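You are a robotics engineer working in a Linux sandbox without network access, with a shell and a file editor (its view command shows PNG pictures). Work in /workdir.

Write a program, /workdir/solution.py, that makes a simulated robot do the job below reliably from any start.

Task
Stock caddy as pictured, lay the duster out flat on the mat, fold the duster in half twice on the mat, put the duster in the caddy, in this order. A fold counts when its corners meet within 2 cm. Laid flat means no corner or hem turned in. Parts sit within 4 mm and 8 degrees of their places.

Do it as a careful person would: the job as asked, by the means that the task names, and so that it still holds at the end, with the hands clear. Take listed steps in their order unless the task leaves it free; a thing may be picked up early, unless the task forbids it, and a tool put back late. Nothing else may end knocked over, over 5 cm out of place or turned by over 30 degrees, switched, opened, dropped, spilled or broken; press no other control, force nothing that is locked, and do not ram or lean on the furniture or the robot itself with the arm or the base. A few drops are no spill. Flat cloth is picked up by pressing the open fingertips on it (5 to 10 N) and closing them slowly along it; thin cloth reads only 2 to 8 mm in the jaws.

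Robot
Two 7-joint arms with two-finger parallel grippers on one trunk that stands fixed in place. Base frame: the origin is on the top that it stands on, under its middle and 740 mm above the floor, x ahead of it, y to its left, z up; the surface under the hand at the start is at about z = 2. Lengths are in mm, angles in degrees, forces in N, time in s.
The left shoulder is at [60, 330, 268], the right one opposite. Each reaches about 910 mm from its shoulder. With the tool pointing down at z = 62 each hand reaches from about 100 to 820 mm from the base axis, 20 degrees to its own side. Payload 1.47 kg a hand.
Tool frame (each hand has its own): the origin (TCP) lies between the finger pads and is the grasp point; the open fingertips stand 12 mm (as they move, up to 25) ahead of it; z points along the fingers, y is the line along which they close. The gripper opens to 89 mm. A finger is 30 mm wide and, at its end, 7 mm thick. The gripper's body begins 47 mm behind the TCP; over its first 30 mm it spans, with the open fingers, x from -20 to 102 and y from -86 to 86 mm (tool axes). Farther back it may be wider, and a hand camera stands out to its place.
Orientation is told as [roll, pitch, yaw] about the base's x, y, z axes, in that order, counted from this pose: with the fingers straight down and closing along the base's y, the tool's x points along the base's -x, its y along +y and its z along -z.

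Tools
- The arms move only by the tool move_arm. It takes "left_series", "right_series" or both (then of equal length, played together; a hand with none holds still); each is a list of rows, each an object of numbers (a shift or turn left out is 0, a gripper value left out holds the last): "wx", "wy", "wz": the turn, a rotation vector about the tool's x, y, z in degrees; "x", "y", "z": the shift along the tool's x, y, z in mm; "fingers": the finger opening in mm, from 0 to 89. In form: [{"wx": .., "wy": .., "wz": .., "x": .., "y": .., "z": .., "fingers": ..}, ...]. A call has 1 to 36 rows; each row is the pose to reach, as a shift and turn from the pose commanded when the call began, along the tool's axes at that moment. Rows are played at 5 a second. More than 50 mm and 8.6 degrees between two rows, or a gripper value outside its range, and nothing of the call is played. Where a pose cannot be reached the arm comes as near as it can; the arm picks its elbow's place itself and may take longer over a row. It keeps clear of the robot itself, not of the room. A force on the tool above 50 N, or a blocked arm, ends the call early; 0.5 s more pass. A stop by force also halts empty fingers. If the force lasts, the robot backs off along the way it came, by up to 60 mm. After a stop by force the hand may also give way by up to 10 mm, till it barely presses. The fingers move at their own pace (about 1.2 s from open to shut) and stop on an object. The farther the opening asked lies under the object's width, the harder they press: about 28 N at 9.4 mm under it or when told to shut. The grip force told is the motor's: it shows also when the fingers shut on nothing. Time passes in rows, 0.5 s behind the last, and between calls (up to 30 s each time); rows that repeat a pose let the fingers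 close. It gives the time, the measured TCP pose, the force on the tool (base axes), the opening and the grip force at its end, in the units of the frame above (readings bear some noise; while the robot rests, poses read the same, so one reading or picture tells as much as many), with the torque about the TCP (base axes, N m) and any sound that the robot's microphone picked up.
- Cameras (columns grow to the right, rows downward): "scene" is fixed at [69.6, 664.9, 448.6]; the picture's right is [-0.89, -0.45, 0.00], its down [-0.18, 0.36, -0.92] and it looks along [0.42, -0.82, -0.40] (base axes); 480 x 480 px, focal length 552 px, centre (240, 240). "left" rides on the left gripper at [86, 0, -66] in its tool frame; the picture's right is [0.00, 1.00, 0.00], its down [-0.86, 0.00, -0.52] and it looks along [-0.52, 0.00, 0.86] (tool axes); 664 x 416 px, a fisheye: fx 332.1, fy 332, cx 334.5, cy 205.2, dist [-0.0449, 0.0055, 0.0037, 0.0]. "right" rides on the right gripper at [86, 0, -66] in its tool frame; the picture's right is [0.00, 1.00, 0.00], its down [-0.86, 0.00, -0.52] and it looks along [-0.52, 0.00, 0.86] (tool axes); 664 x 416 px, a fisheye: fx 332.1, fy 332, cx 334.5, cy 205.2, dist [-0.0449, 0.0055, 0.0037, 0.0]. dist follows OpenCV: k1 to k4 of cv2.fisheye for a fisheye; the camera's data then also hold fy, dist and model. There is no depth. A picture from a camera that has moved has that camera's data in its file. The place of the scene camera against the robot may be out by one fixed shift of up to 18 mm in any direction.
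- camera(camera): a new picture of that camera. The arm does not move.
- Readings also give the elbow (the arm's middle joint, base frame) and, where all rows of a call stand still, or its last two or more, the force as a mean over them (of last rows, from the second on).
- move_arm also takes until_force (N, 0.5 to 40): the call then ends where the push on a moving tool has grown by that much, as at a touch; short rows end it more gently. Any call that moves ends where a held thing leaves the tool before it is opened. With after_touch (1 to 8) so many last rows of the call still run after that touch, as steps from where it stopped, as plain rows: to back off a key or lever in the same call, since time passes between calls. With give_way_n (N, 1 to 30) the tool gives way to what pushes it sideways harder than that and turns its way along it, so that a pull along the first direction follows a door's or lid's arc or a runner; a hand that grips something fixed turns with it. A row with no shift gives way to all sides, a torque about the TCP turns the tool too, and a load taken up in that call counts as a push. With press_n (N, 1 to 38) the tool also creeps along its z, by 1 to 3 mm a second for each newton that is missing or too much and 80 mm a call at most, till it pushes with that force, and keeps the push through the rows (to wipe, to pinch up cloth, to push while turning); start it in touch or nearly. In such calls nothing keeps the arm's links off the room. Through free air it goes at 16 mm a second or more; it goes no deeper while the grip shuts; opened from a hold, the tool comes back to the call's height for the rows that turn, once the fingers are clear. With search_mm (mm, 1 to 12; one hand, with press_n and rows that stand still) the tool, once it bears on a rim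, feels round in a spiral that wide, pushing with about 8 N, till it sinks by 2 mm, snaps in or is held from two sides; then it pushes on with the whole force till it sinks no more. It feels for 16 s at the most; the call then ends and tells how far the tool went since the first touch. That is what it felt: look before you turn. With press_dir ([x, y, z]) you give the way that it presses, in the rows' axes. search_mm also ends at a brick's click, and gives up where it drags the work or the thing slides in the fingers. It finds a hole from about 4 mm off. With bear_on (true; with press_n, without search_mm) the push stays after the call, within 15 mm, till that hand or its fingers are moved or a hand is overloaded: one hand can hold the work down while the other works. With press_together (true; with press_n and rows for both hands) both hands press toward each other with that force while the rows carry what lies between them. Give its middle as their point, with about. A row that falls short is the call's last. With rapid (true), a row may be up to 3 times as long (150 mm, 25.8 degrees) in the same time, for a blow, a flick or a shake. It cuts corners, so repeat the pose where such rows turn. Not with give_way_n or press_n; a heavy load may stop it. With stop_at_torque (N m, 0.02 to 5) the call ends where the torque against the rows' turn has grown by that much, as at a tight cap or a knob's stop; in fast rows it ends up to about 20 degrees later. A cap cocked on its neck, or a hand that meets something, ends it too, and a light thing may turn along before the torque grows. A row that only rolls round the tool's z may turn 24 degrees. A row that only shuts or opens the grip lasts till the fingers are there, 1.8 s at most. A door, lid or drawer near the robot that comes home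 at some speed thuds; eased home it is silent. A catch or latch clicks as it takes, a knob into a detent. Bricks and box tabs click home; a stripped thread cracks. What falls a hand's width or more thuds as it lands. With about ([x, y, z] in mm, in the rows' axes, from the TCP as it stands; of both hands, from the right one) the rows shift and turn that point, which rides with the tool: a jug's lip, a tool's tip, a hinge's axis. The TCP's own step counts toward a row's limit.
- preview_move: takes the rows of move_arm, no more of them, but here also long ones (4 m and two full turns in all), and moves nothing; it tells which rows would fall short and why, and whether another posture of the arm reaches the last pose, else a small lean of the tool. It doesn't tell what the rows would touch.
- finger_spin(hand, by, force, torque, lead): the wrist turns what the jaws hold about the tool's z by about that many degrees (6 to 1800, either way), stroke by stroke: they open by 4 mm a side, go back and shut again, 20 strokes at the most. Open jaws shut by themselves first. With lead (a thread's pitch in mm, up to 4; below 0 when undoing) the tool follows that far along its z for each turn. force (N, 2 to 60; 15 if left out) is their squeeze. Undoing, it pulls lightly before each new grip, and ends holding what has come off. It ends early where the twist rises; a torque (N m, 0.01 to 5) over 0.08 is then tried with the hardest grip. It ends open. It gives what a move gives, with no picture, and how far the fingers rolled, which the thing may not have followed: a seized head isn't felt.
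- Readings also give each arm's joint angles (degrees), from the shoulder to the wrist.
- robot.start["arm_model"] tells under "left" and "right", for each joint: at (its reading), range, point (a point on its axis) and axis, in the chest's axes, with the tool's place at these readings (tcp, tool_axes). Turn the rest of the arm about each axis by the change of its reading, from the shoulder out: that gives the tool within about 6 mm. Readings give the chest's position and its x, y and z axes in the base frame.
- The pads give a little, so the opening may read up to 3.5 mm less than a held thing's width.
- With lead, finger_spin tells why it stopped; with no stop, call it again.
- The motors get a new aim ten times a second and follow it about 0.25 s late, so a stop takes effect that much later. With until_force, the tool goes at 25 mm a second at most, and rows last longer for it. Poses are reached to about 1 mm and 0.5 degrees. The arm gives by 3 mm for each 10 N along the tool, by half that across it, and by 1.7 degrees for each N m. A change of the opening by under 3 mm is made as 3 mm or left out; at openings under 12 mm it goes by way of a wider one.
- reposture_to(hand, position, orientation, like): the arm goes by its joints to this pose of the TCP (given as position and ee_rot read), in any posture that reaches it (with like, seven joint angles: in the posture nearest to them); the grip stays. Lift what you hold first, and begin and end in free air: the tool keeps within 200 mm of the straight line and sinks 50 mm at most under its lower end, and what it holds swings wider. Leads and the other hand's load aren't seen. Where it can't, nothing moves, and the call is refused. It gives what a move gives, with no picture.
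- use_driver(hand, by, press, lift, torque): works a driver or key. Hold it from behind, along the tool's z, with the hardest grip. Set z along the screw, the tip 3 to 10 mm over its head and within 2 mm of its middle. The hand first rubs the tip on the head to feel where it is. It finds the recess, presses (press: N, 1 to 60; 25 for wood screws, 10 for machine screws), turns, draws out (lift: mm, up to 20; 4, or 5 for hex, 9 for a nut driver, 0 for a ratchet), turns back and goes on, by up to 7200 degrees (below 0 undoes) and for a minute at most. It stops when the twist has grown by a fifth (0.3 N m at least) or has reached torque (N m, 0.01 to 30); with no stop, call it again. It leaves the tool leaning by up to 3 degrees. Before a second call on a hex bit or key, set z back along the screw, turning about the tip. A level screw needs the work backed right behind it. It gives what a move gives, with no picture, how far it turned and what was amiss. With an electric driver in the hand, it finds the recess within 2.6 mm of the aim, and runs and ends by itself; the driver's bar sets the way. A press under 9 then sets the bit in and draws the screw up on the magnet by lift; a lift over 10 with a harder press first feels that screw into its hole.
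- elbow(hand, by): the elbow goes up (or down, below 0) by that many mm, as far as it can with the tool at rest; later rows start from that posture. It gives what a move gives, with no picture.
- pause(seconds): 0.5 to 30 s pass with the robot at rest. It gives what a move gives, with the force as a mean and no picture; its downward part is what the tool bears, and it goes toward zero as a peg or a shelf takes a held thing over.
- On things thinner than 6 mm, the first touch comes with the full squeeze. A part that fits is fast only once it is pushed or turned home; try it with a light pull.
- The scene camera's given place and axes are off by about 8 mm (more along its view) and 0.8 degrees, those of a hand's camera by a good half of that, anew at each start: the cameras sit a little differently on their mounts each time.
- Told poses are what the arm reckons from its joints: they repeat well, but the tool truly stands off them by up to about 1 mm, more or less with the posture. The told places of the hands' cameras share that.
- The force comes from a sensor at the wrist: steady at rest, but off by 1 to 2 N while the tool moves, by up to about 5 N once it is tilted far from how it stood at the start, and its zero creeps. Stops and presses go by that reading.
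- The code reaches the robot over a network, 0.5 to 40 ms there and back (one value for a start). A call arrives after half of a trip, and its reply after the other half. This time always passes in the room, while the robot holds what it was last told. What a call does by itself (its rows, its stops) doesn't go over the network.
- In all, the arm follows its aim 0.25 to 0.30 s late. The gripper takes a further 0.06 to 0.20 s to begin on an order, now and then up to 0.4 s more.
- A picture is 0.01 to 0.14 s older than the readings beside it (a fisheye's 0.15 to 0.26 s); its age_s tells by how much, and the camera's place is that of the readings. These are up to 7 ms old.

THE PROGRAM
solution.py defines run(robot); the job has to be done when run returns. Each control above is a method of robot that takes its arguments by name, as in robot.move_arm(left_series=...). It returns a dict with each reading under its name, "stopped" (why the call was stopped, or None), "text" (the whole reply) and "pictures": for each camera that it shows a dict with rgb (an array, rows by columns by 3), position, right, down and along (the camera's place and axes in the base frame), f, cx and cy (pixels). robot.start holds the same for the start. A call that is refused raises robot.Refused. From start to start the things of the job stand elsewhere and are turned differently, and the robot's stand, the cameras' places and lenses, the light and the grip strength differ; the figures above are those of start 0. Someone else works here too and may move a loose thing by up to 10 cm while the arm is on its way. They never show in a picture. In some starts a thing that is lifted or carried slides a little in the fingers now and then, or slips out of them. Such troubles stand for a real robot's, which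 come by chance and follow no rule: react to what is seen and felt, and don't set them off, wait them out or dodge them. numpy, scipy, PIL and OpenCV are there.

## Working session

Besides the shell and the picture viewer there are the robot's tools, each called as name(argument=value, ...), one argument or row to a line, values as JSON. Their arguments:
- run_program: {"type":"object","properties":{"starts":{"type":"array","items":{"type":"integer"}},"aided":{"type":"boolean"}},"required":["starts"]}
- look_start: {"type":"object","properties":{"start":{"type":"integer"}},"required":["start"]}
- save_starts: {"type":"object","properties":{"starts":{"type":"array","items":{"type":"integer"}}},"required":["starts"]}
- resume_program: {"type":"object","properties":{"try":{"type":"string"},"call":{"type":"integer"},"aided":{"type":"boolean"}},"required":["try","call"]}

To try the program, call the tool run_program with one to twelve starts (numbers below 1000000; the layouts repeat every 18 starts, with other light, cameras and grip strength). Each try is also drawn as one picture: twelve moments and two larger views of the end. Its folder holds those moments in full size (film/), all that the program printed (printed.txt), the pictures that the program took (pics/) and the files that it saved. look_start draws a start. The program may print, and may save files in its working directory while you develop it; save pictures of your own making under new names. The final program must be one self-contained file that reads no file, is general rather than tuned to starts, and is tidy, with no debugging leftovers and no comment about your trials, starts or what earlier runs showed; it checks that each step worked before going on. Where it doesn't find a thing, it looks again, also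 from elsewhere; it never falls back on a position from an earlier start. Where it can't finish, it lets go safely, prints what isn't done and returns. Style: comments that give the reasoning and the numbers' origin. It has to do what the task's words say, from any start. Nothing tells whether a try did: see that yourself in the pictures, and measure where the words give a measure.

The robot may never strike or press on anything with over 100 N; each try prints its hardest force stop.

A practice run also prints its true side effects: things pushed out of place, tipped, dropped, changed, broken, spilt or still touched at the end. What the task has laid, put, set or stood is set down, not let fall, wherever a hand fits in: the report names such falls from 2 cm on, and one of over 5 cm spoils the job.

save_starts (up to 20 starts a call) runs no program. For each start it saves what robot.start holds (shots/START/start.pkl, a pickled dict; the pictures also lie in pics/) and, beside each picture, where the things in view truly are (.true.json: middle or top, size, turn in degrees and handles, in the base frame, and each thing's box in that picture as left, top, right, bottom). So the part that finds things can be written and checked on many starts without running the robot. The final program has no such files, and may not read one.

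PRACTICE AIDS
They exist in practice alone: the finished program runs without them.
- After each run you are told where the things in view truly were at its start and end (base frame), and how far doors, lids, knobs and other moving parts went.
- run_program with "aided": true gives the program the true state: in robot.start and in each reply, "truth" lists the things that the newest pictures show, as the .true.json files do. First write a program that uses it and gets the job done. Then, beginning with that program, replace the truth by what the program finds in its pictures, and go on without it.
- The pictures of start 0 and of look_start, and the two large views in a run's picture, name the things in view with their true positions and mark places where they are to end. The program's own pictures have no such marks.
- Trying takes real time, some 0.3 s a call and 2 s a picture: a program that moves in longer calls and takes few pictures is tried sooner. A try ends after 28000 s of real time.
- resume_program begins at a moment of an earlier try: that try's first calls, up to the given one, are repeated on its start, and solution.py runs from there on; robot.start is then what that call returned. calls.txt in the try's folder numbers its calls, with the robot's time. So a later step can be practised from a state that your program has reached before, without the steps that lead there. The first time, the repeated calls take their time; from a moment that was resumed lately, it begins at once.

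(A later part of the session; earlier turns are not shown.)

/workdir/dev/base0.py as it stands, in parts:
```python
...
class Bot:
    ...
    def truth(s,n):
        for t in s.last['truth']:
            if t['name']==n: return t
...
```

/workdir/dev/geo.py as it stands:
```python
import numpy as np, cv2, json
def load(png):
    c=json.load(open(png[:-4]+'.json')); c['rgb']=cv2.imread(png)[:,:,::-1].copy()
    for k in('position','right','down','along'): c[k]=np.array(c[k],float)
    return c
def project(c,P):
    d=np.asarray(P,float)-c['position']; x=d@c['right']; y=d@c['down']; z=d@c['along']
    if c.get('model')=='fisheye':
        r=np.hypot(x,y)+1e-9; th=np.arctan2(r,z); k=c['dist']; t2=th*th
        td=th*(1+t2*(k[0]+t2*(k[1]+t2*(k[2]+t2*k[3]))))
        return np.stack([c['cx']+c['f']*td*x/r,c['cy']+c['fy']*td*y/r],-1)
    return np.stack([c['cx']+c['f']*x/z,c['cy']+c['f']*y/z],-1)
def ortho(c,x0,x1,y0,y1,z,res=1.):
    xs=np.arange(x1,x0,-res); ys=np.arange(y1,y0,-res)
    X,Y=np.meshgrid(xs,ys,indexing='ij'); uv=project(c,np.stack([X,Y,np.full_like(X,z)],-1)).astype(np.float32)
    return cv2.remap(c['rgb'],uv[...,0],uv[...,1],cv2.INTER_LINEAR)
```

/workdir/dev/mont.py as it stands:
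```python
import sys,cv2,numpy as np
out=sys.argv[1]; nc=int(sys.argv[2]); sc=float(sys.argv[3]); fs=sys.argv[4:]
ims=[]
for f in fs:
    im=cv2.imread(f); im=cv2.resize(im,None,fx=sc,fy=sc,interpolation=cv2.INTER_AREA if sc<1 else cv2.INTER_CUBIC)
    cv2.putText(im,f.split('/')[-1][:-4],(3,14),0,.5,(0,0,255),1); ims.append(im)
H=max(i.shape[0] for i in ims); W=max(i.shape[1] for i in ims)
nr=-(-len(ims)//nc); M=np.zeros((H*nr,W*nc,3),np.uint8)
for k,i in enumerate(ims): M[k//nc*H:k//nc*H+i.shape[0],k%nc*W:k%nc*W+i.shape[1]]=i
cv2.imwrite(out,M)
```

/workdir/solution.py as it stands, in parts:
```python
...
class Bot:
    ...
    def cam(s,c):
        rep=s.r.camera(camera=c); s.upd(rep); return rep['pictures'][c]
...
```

View /workdir/v/a.png

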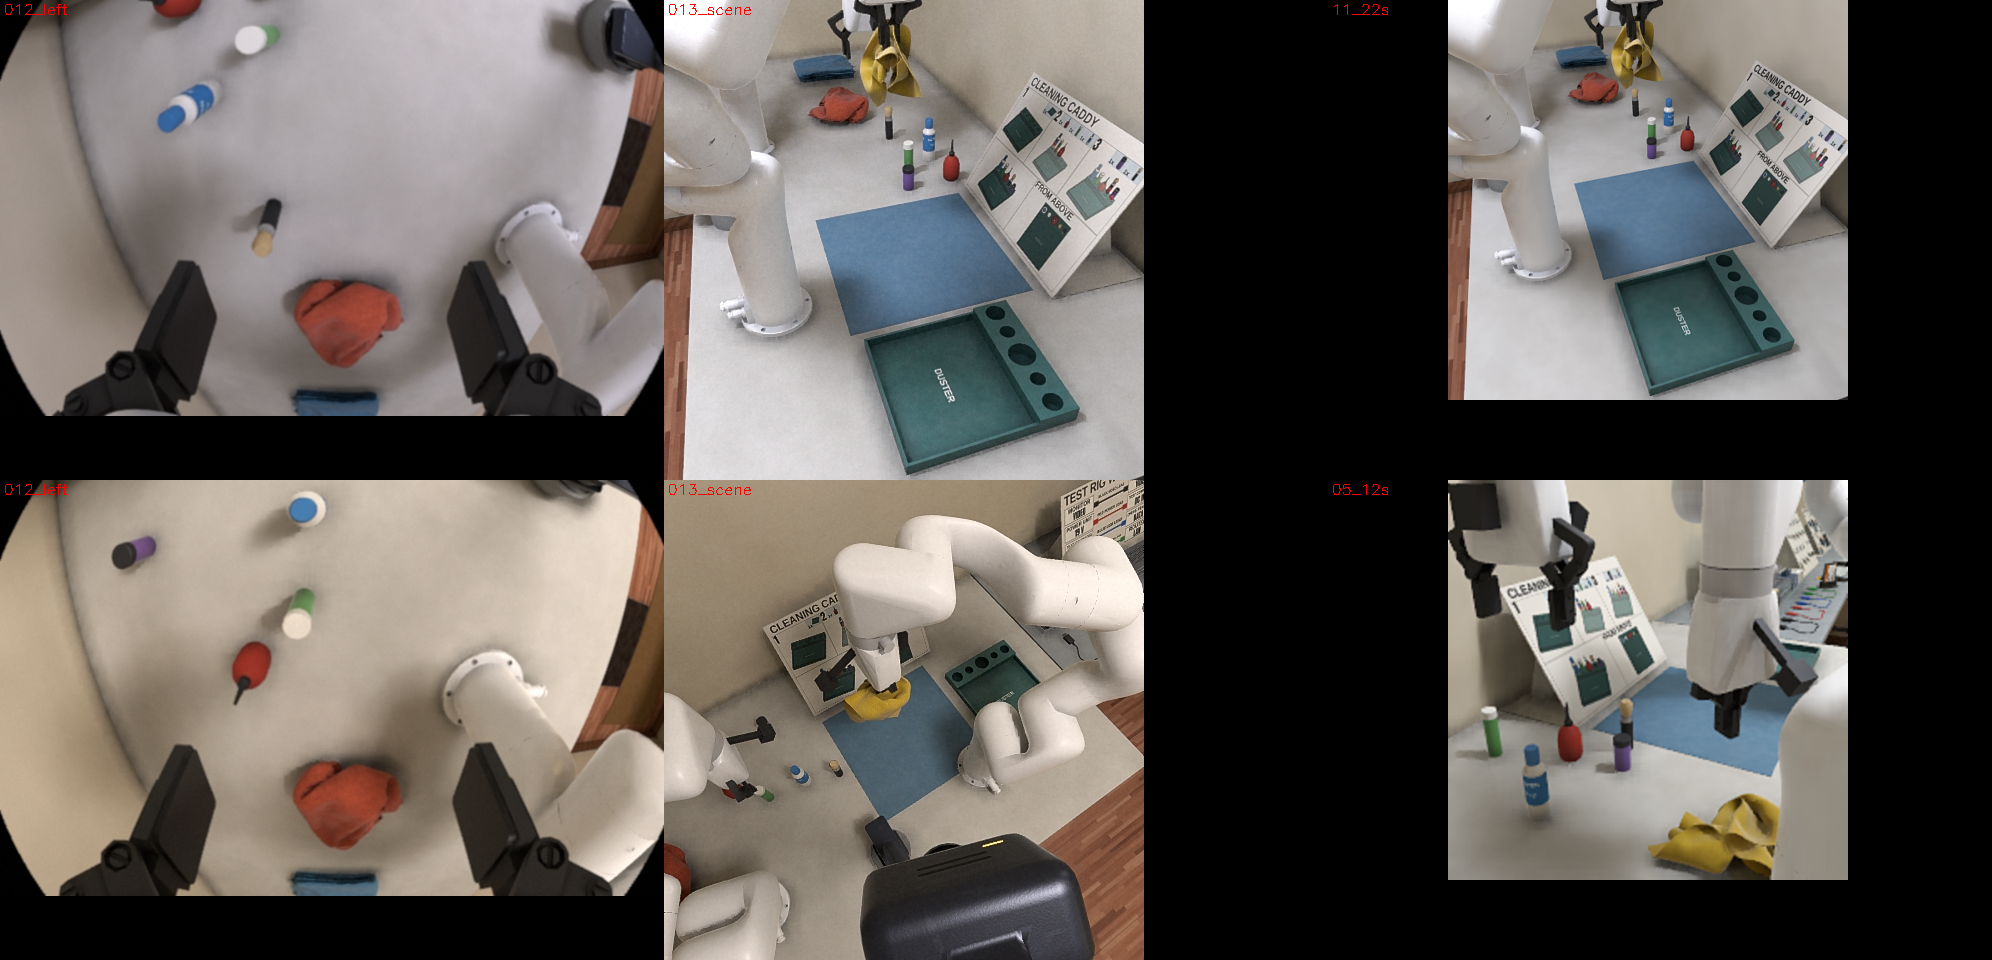

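```bash
cd /workdir; python3 -c "
import sys,glob; sys.path.insert(0,'dev')
from geo import *
import pickle
ims=[]
for s in (0,1,2,3,4,8,9,12):
    c=load(sorted(glob.glob(f'runs/006_start{s}/pics/*_left.png'))[-1]); T={t['name']:t for t in json.load(open(f'runs/006_start{s}/truth.json'))}
    d=T['duster']; im=c['rgb'].copy(); uv=project(c,np.array(d['own_corners']))
    ce=project(c,np.array(d['centre']))
    x0=int(np.clip(ce[0]-170,0,664-340)); y0=int(np.clip(ce[1]-130,0,416-260))
    im=cv2.resize(im[y0:y0+260,x0:x0+340],None,fx=1.2,fy=1.2,interpolation=cv2.INTER_CUBIC)
    for k,p in enumerate(uv):
        p=tuple(int(v) for v in (p-[x0,y0])*1.2); cv2.circle(im,p,5,(255,0,0),1); cv2.putText(im,str(k),(p[0]+6,p[1]),0,.5,(0,0,255),1)
    ims.append(im)
cv2.imwrite('v/b.png',np.vstack([np.hstack(ims[:4]),np.hstack(ims[4:])])[:,:,::-1])
for s in range(18):
    d=pickle.load(open(f'shots/{s}/start.pkl','rb')); print(s,[int(v) for v in d['left_joint angles']],[int(v) for v in d['right_joint angles']])
"
```

```text
0 [37, -18, -15, 130, -5, 66, -155] [60, -28, -23, 124, -11, 82, -138]
1 [37, -15, 0, 116, 0, 78, -143] [74, -31, -65, 120, -29, 76, -159]
2 [61, -27, -24, 127, -11, 78, -138] [78, -35, -45, 121, -24, 85, -138]
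3 [42, -14, -4, 115, -1, 78, -141] [68, -34, -52, 127, -27, 76, -151]
4 [43, -9, -15, 117, -2, 72, -150] [71, -32, -56, 125, -27, 75, -153]
5 [40, -8, 0, 115, 0, 73, -139] [70, -55, -38, 129, -31, 97, -138]
6 [40, -11, -1, 114, 0, 77, -141] [74, -44, -40, 122, -26, 93, -139]
7 [72, -26, -43, 126, -18, 73, -143] [57, -22, -19, 120, -7, 80, -139]
8 [27, 6, 11, 98, -1, 74, -140] [-68, -26, 46, 127, 20, 72, 149]
9 [28, -2, 3, 116, 0, 65, -148] [73, -41, -41, 123, -25, 90, -139]
10 [61, -26, -23, 122, -10, 81, -138] [60, -22, -21, 117, -8, 83, -138]
11 [75, -31, -55, 125, -26, 75, -147] [62, -23, -24, 122, -9, 79, -137]
12 [48, -16, -10, 120, -3, 75, -140] [72, -45, -42, 130, -29, 86, -138]
13 [42, -16, 4, 105, 1, 90, -133] [71, -46, -42, 132, -29, 85, -138]
14 [61, -24, -22, 119, -9, 84, -138] [64, -29, -25, 116, -12, 90, -137]
15 [37, -21, -15, 121, -5, 78, -155] [53, -19, -16, 123, -5, 75, -140]
16 [27, 0, 5, 88, 0, 91, -147] [-69, -29, 52, 120, 23, 79, 154]
17 [28, -20, -18, 133, -7, 66, -166] [36, -6, -7, 121, -1, 65, -151]
```

View /workdir/v/b.png

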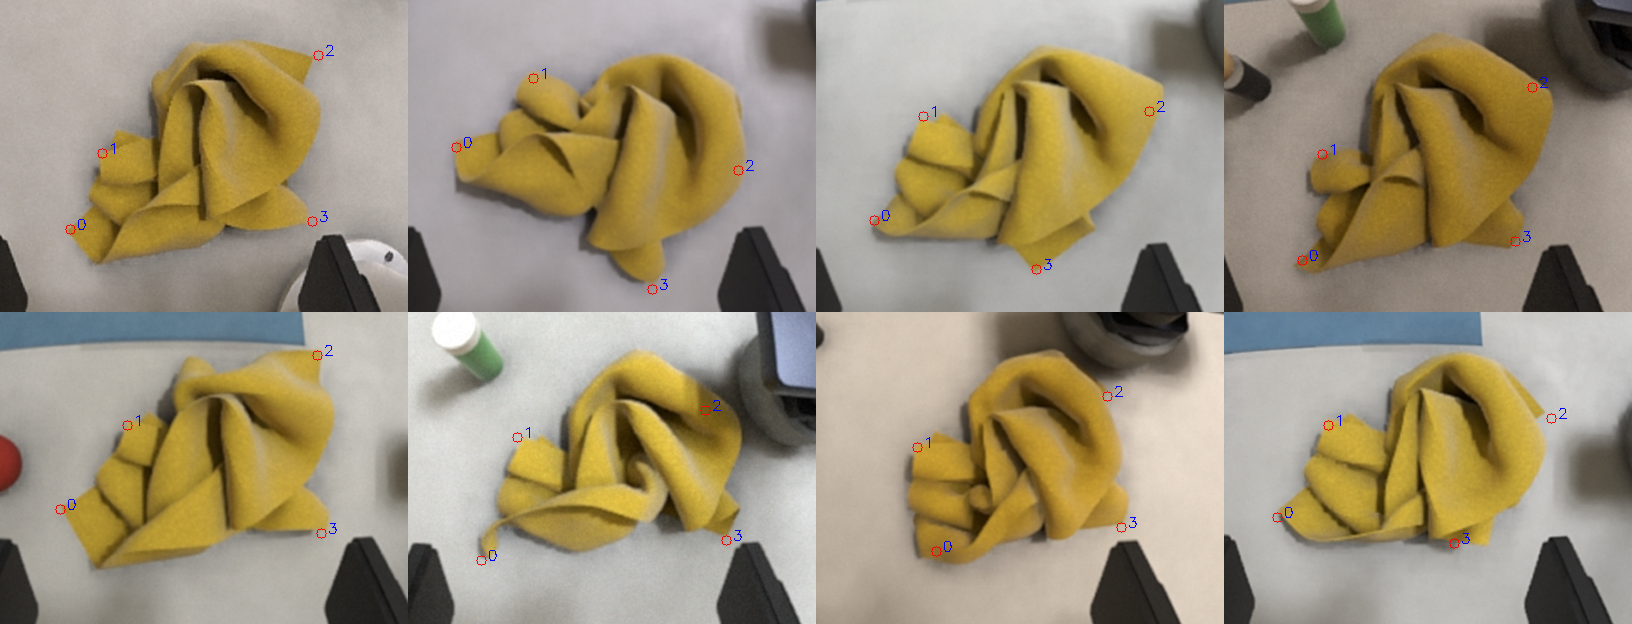

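```bash
cd /workdir; python3 dev/mont.py v/a.png 2 0.9 runs/006_start{4,9}/pics/00[23]_*.png
```

```text
(no output)
```

View /workdir/v/a.png

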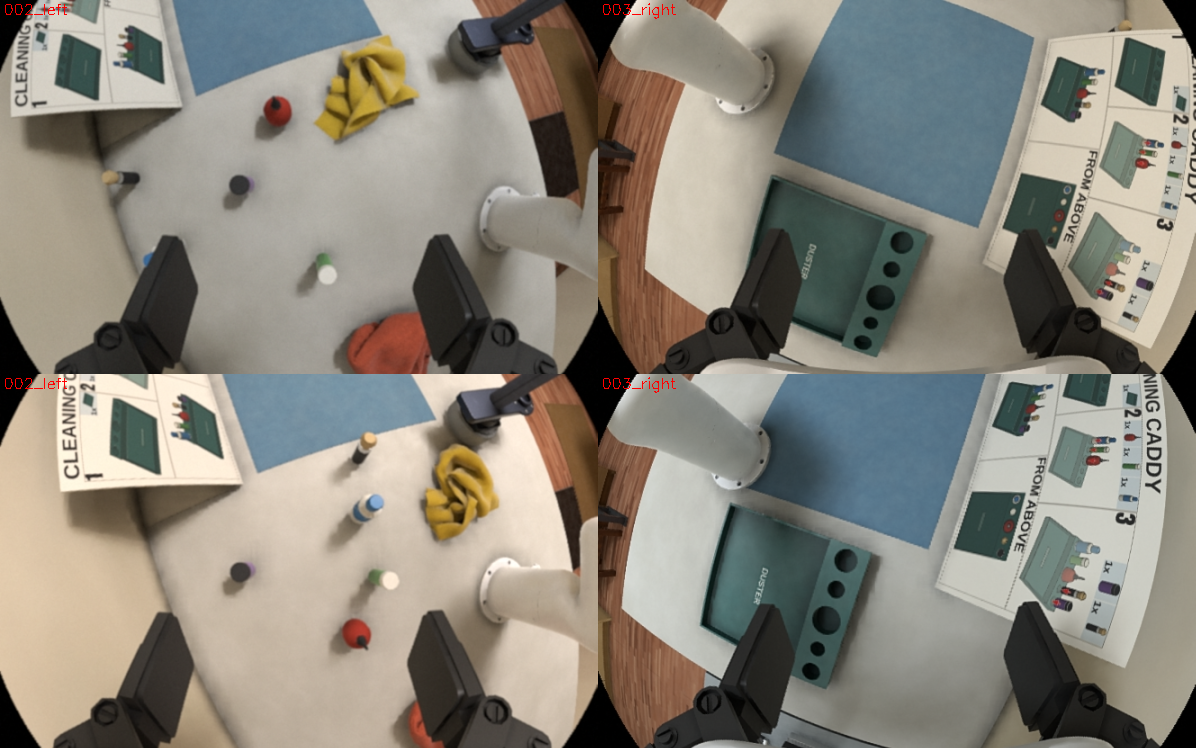

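```bash
cd /workdir; cat > dev/p0_head.py <<'EOF'
"""Stock the cleaning caddy, lay the duster flat, fold it twice and put it in the caddy.

Lengths are in mm, angles in degrees, forces in N, all in the base frame.
"""
from collections import namedtuple

import cv2
import numpy as np
from scipy import ndimage
from scipy.optimize import least_squares
from scipy.spatial.transform import Rotation

HANDS = ("left", "right")
UP = np.array([0.0, 0.0, 1.0])


class Trouble(Exception):
    """A step that did not work out."""


def unit(v):
    v = np.asarray(v, float)
    return v / (np.linalg.norm(v, axis=-1, keepdims=True) + 1e-12)


def dist(a, b):
    return float(np.linalg.norm(np.subtract(a, b)))


def heading(v):
    return float(np.degrees(np.arctan2(v[1], v[0])))


def bearing(angle):
    """The level unit vector with that heading."""
    return np.array([np.cos(np.radians(angle)), np.sin(np.radians(angle))])


def leftward(v):
    """A level vector turned by a quarter turn to the left."""
    v = np.asarray(v, float)
    return np.stack([-v[..., 1], v[..., 0]], -1)


def wrap(angle, about=0.0, period=360.0):
    return about + (angle - about + period / 2) % period - period / 2


def at_height(xy, z):
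    xy = np.asarray(xy, float)[..., :2]
    return np.concatenate([xy, np.broadcast_to(z, xy.shape[:-1])[..., None]], -1)


def turn(vector):
    """The rotation matrix of a rotation vector in degrees."""
    return Rotation.from_rotvec(np.asarray(vector, float), degrees=True).as_matrix()


EOF
cat > dev/p1_motion.py <<'EOF'
# ---------------------------------------------------------------------------------------------
# Poses and motion
# ---------------------------------------------------------------------------------------------

TOOL_DOWN = np.diag([-1.0, 1.0, -1.0])    # the tool's axes at roll = pitch = yaw = 0
CAMERA_AT = np.array([86.0, 0.0, -66.0])  # a hand camera in its tool frame
CAMERA_TILT = 31.0                        # it looks this far across the tool's z
ROW_TURN = 8.0                            # a row may turn 8.6 degrees
WRIST_RANGE = 165.0                       # the last joint ends at 175 degrees
OPEN = 89.0


class Pose(namedtuple("Pose", "position yaw lean")):
    """A tool pose: fingers down, turned by yaw, then leant by a level rotation vector."""

    def __new__(cls, position, yaw, lean=(0.0, 0.0)):
        return super().__new__(cls, np.array(position, float), float(yaw), np.array(lean, float))

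    @property
    def axes(self):
        return turn([*self.lean, 0.0]) @ turn([0.0, 0.0, self.yaw]) @ TOOL_DOWN

    @classmethod
    def from_axes(cls, position, axes):
        pivot = np.cross(-UP, axes[:, 2])
        angle = np.degrees(np.arctan2(np.linalg.norm(pivot), -axes[2, 2]))
        lean = angle * unit(pivot)
        return cls(position, heading(-(turn(-lean) @ axes)[:, 0]), lean[:2])

    def moved(self, shift):
        return Pose(self.position + shift, self.yaw, self.lean)

    def at(self, position):
        return Pose(position, self.yaw, self.lean)

    def at_z(self, z):
        return self.at(at_height(self.position, z))

    def toward(self, other, share):
        return Pose(*(a + share * (b - a) for a, b in zip(self, other)))


def lean_toward(direction, angle):
    """The lean that makes the fingers point that far toward a level direction."""
    return -angle * leftward(unit(np.asarray(direction)[:2]))


def camera_pose(camera, yaw, tilt=CAMERA_TILT):
    """The tool pose that puts its camera at a point; with the full tilt it looks straight down."""
    pose = Pose(camera, yaw, lean_toward(bearing(yaw), -tilt))
    return pose.moved(-pose.axes @ CAMERA_AT)


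def tip_reach(opening):
    """How far the fingertips stand ahead of the TCP: 12 when open, 25 when shut, along an arc."""
    return float(np.interp(opening, [0, 20, 40, 60, 75, 89], [25.0, 24.5, 23.0, 20.0, 16.5, 12.0]))


class Arms:
    """Both arms, driven by absolute poses; keeps the newest readings."""

    def __init__(self, robot):
        self.robot = robot
        self.reading = dict(robot.start)
        self.stopped = None
        self.base = {h: np.array(robot.start["arm_model"][h]["point"][0][:2]) for h in HANDS}

    def call(self, control, **arguments):
        try:
            reply = getattr(self.robot, control)(**arguments)
        except self.robot.Refused as why:
            raise Trouble(f"{control} was refused: {why}") from None
        self.reading.update(reply)
        self.stopped = reply["stopped"]
        return reply

    def opening(self, hand):
        return self.reading[hand + "_opening"]

    def force(self, hand):
        return np.array(self.reading[hand + "_force"])

    def radius(self, hand, point):
        return dist(point[:2], self.base[hand])

    def mid_yaw(self, hand, point):
        """The yaw that has the last joint in mid-range: the camera faces away from the arm's base."""
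        return heading(point[:2] - self.base[hand]) + (180.0 if hand == "left" else -180.0)

    def wrist(self, hand, point, yaw):
        """About how far from its middle the last joint stands at such a pose."""
        return abs(wrap(yaw - self.mid_yaw(hand, np.asarray(point))))

    def pose(self, hand):
        """The measured pose. Its yaw counts whole turns, so that no move winds past the wrist's stop."""
        axes = Rotation.from_euler("xyz", self.reading[hand + "_ee_rot"], degrees=True).as_matrix()
        pose = Pose.from_axes(self.reading[hand + "_position"], axes @ TOOL_DOWN)
        joint = self.reading[hand + "_joint angles"][6] * (1 if hand == "left" else -1)
        return Pose(pose.position, wrap(pose.yaw, self.mid_yaw(hand, pose.position) + joint), pose.lean)

    def unwound(self, hand, pose):
        return Pose(pose.position, wrap(pose.yaw, self.mid_yaw(hand, pose.position)), pose.lean)

    def rows(self, hand, poses, fingers=None):
        now = self.pose(hand)
        back = now.axes.T
        rows = []
        for pose in poses:
            shift = back @ (pose.position - now.position)
            twist = Rotation.from_matrix(back @ pose.axes).as_rotvec(degrees=True)
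            row = dict(zip(("x", "y", "z", "wx", "wy", "wz"), map(float, (*shift, *twist))))
            rows.append(row if fingers is None else dict(row, fingers=float(fingers)))
        return rows

    def follow(self, paths, step=45.0, fingers=None, **options):
        """Move through way poses, {hand: [pose, ...]}, `step` mm a row; two hands keep in step."""
        tracks = {h: [self.pose(h)] for h in paths}
        for goals in zip(*paths.values()):
            legs = {h: (tracks[h][-1], self.unwound(h, goal)) for h, goal in zip(paths, goals)}
            count = int(np.ceil(max(max(
                dist(a.position, b.position) / step,
                np.hypot(b.yaw - a.yaw, dist(a.lean, b.lean) * 1.1) / ROW_TURN, 0.01)
                for a, b in legs.values())))
            for h, (a, b) in legs.items():
                tracks[h] += [a.toward(b, k / count) for k in range(1, count + 1)]
        tracks = {h: track[1:] for h, track in tracks.items()}
        while True:
            # A call has 36 rows at most, and its turn must stay under half a revolution.
            count = min(36, *(len(track) for track in tracks.values()))
            while any(abs(track[count - 1].yaw - track[0].yaw) > 150 for track in tracks.values()):
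                count -= 1
            series = {h + "_series": self.rows(h, track[:count], fingers) for h, track in tracks.items()}
            self.call("move_arm", **series, **options)
            ends = {h: track[count - 1] for h, track in tracks.items()}
            tracks = {h: track[count:] for h, track in tracks.items()}
            if self.stopped or any(self.missed(h, end) for h, end in ends.items()):
                return False
            if not any(tracks.values()):
                return True

    def missed(self, hand, goal):
        now = self.pose(hand)
        twist = np.degrees(Rotation.from_matrix(now.axes.T @ goal.axes).magnitude())
        return dist(now.position, goal.position) > 8 or twist > 4

    def go(self, hand, *poses, **options):
        self.go_both({hand: poses}, **options)

    def go_both(self, paths, **options):
        if not self.follow(paths, **options):
            raise Trouble(f"{' and '.join(paths)} hand did not arrive: {self.stopped or 'out of reach'}")

    def settle(self, hand, pose, within=0.3):
        """Take out the millimetre by which a long move ends beside its goal."""
        for _ in range(3):
            if dist(self.pose(hand).position[:2], pose.position[:2]) < within:
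                break
            self.go(hand, pose)

    def can_reach(self, hand, *poses):
        """Ask the robot whether the way through these poses is open to the arm."""
        track = [self.pose(hand)]
        for pose in poses:
            a, b = track[-1], self.unwound(hand, pose)
            count = int(abs(b.yaw - a.yaw) // 60) + 1
            track += [a.toward(b, k / count) for k in range(1, count + 1)]
        reply = self.robot.preview_move(**{hand + "_series": self.rows(hand, track[1:])})
        return "fall short" not in reply["text"]

    def set_fingers(self, hands, opening, **options):
        self.call("move_arm", **{h + "_series": [{"fingers": float(opening)}] for h in hands}, **options)


EOF
cat > dev/dbg.py <<'EOF'
import json, time, pickle
T0=time.time()
def log(*a):
    with open('log.txt','a') as f: print('[%4.0f]'%(time.time()-T0),*a,file=f)
def truth(arms,n):
    r=None
    for t in arms.reading.get('truth',[]):
        if t['name']==n: r=t
    return r
def show(arms,h,tag=''):
    L=arms.reading; log(tag,'t=%.1f'%L['t'],h,L[h+'_position'],L[h+'_ee_rot'],'F',L[h+'_force'],'open',L[h+'_opening'],L[h+'_finger_force'],'q',[int(v) for v in L[h+'_joint angles']],arms.stopped or '')
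def dus(arms,tag=''):
    d=truth(arms,'duster')
    if d: log(tag,'t=%.0f'%arms.reading['t'],'own',[[int(v) for v in c] for c in d['own_corners']],'open',d['lies_open'],'top',d['top_z'],{k:v for k,v in d.items() if k not in('name','own_corners','corners','lies_open','top_z','box','centre')} or '')
EOF
cat > dev/e5.py <<'EOF'
def run(robot):
    a=Arms(robot); cam=lambda c: a.call('camera',camera=c)
    show(a,'right')
    # side views of the items
    a.go('left',Pose([400,400,330],90))
    a.go('right',Pose([330,-130,200],-180)); show(a,'right')
    for c,yaw in (([380,-110,120],-270+20),([320,0,120],-270-30)):
        pass
    H=np.array([414,-475.])
    for yaw,tilt,z in((-90,31,280),(-180,31,280),(-270,31,280),(-270,12,240)):
        p=camera_pose([H[0]-(10 if yaw==-180 else 0),H[1],z],yaw,tilt); a.go('right',p); show(a,'right',str(p.position)); cam('right')
    for k in range(3):
        p=Pose([414,-475+40*k,150],-270); a.go('right',p); show(a,'right','go'); a.go('right',p); show(a,'right','again'); a.go('right',p); show(a,'right','again')
    cam('right')
    a.go('right',Pose([380,-250,330],-270))
    for name in('screen spray','swab tube','air blower','keyboard brush','putty pot'):
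        c=np.array(truth(a,name)['centre'])
        yaw=150 if c[0]<600 else 40
        a.go('left',Pose([c[0],c[1],160],yaw)); show(a,'left',name); cam('left')
    a.go('left',Pose([400,400,330],90))
    a.go('right',Pose([380,-150,250],-270))
    p=camera_pose([380,-110,130],-270-20,-35); a.go('right',p.at_z(200),p); show(a,'right'); cam('right')
EOF
cat dev/p0_head.py dev/p1_motion.py dev/dbg.py dev/e5.py > solution.py
```

```text
(no output)
```

run_program(
  starts=[0],
  aided=true,
)

```text
start 0: the program ran to its end; ended at 45 s after 36 calls; force stops 0; side effects: none; picture: runs/007_start0/film.png
truly, at the start (base frame, mm): screen spray middle [449.0, 274.0, 58.0], turned 85.0 degrees; swab tube middle [626.0, 182.0, 45.0], turned -84.0 degrees; air blower middle [498.0, 130.0, 54.0], turned -149.0 degrees; keyboard brush middle [426.0, 58.0, 48.0], turned -137.0 degrees; putty pot middle [402.0, 115.0, 30.0], turned 148.0 degrees; duster middle [184.0, 205.0, 17.0], its own corners [[280.0, 258.0, 1.0], [250.0, 203.0, 29.0], [96.0, 129.0, 1.0], [108.0, 250.0, 17.0]], 25% lying open; mat top [347.0, -150.0, 2.0], turned -90.0 degrees; caddy top [288.0, -475.0, 4.0], turned -90.0 degrees; leaflet middle [643.0, -158.0, 133.0], turned -89.0 degrees
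truly, at the end (base frame, mm): screen spray middle [449.0, 274.0, 58.0], turned 85.0 degrees; swab tube middle [626.0, 182.0, 45.0], turned -84.0 degrees; air blower middle [498.0, 130.0, 54.0], turned -149.0 degrees; keyboard brush middle [426.0, 58.0, 48.0], turned -137.0 degrees; putty pot middle [402.0, 115.0, 30.0], turned 148.0 degrees; duster middle [184.0, 205.0, 17.0], its own corners [[280.0, 258.0, 1.0], [250.0, 203.0, 29.0], [96.0, 129.0, 1.0], [108.0, 250.0, 17.0]], 25% lying open; mat top [347.0, -150.0, 2.0], turned -90.0 degrees; caddy top [288.0, -475.0, 4.0], turned -90.0 degrees; leaflet middle [643.0, -158.0, 133.0], turned -89.0 degrees; red t-shirt middle [348.0, 587.0, 30.0], its own corners (two of the hem, then the upper outer ends) [[313.0, 598.0, 2.0], [323.0, 656.0, 2.0], [304.0, 619.0, 23.0], [383.0, 587.0, 2.0]], the middle of its top edge [381.0, 651.0, 2.0], 21% lying open
```

```bash
cd /workdir; cat runs/007_start0/log.txt; ls runs/007_start0/pics/*.png;  python3 dev/mont.py v/a.png 3 0.9 $(ls runs/007_start0/pics/*.png | tail -11)
```

```text
[   0]  t=0.0 right [358.9, -156.3, 329.5] [0.0, 0.0, 0.1] F [0.0, 0.0, 0.0] open 88.8 0.0 q [60, -28, -23, 124, -11, 82, -138] 
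[   9]  t=8.6 right [329.9, -129.1, 200.3] [-0.3, 0.2, 179.9] F [0.0, 0.1, 0.1] open 88.8 0.1 q [27, -25, 8, 145, 4, 58, 32] 
[  12] [ 414.         -514.72387492  179.13368371] t=11.8 right [415.1, -514.8, 179.3] [-0.1, 31.1, -90.0] F [-0.1, -0.2, 0.0] open 88.8 0.3 q [64, -24, -98, 121, 2, 72, -121] 
[  17] [ 364.27612508 -475.          179.13368371] t=14.9 right [364.0, -474.9, 178.7] [0.3, 30.9, -180.0] F [-0.1, -0.3, 0.0] open 88.8 0.0 q [-11, -44, -25, 171, -2, 23, -32] 
[  22] [ 414.         -435.27612508  179.13368371] t=18.1 right [413.3, -435.2, 179.5] [-0.2, 30.7, 89.9] F [-0.1, 0.0, -0.1] open 88.8 0.1 q [-55, -27, 52, 147, -12, 47, 92] 
[  24] [ 414.         -404.60147793  157.56185294] t=19.3 right [414.5, -404.4, 157.9] [0.0, 12.0, 90.2] F [0.0, -0.1, -0.1] open 88.8 0.0 q [-47, -21, 40, 147, 2, 47, 79] 
[  27] go t=20.3 right [413.7, -476.0, 149.4] [0.0, 0.2, 90.1] F [0.2, -0.1, -0.1] open 88.8 0.1 q [-51, -11, 28, 141, 7, 48, 61] 
[  28] again t=21.1 right [413.8, -473.5, 150.5] [0.0, 0.3, 90.1] F [-0.1, -0.1, -0.2] open 88.8 0.1 q [-50, -12, 28, 142, 7, 48, 62] 
[  29] again t=21.9 right [414.1, -475.4, 150.1] [0.2, -0.2, 89.6] F [0.0, 0.1, 0.0] open 88.8 0.0 q [-51, -11, 28, 141, 7, 49, 62] 
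[  30] go t=22.7 right [413.9, -435.4, 150.2] [0.2, 0.0, 90.1] F [-0.1, 0.0, -0.2] open 88.8 0.0 q [-47, -14, 30, 144, 9, 49, 65] 
[  31] again t=23.4 right [414.0, -435.5, 150.2] [-0.3, -0.3, 90.1] F [-0.1, -0.1, 0.0] open 88.8 0.0 q [-47, -15, 30, 144, 10, 49, 64] 
[  32] again t=24.1 right [413.9, -434.4, 150.1] [-0.1, 0.4, 90.1] F [-0.1, -0.1, 0.0] open 88.8 0.0 q [-47, -15, 30, 144, 9, 49, 65] 
[  32] go t=24.9 right [414.1, -395.2, 149.5] [0.2, 0.1, 90.0] F [0.1, 0.2, -0.4] open 88.8 0.1 q [-44, -17, 33, 145, 12, 49, 69] 
[  33] again t=25.6 right [413.8, -394.8, 149.6] [-0.3, -0.3, 90.0] F [-0.1, -0.2, -0.1] open 88.8 0.1 q [-43, -17, 32, 146, 13, 49, 69] 
[  34] again t=26.4 right [414.3, -395.5, 150.9] [0.2, -0.1, 90.0] F [-0.1, 0.2, -0.1] open 88.8 0.2 q [-44, -17, 33, 145, 12, 50, 69] 
[  40] screen spray t=30.4 left [449.4, 273.6, 160.0] [0.0, 0.1, 150.0] F [0.3, 0.5, -0.4] open 88.8 0.2 q [8, -9, 0, 139, 0, 50, -21] 
[  45] swab tube t=33.7 left [627.0, 183.5, 160.3] [-0.1, 0.3, 40.3] F [0.5, 0.0, -0.2] open 88.8 0.2 q [7, 25, 8, 94, -3, 60, -122] 
[  50] air blower t=37.1 left [496.8, 129.6, 159.8] [-0.3, 0.0, 150.1] F [0.3, 0.0, -0.1] open 88.8 0.1 q [23, 6, 1, 120, 0, 52, -4] 
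[  53] keyboard brush t=38.3 left [426.5, 59.0, 160.3] [-0.3, 0.1, 149.9] F [0.5, -0.2, 0.3] open 88.8 0.1 q [30, 2, 6, 126, 0, 51, 7] 
[  55] putty pot t=39.3 left [401.7, 113.7, 159.5] [0.3, 0.0, 149.8] F [0.2, 0.4, -0.6] open 88.8 0.2 q [27, -7, 4, 136, 1, 50, 1] 
[  63]  t=45.1 right [417.6, -7.8, 126.5] [0.1, -35.3, 70.0] F [-0.2, 0.2, 0.0] open 88.8 0.1 q [-36, 4, 79, 142, 67, 12, 87] 
runs/007_start0/pics/000_left.png
runs/007_start0/pics/000_right.png
runs/007_start0/pics/000_scene.png
runs/007_start0/pics/006_right.png
runs/007_start0/pics/009_right.png
runs/007_start0/pics/011_right.png
runs/007_start0/pics/013_right.png
runs/007_start0/pics/025_right.png
runs/007_start0/pics/028_left.png
runs/007_start0/pics/031_left.png
runs/007_start0/pics/033_left.png
runs/007_start0/pics/035_left.png
runs/007_start0/pics/038_left.png
runs/007_start0/pics/043_right.png
```

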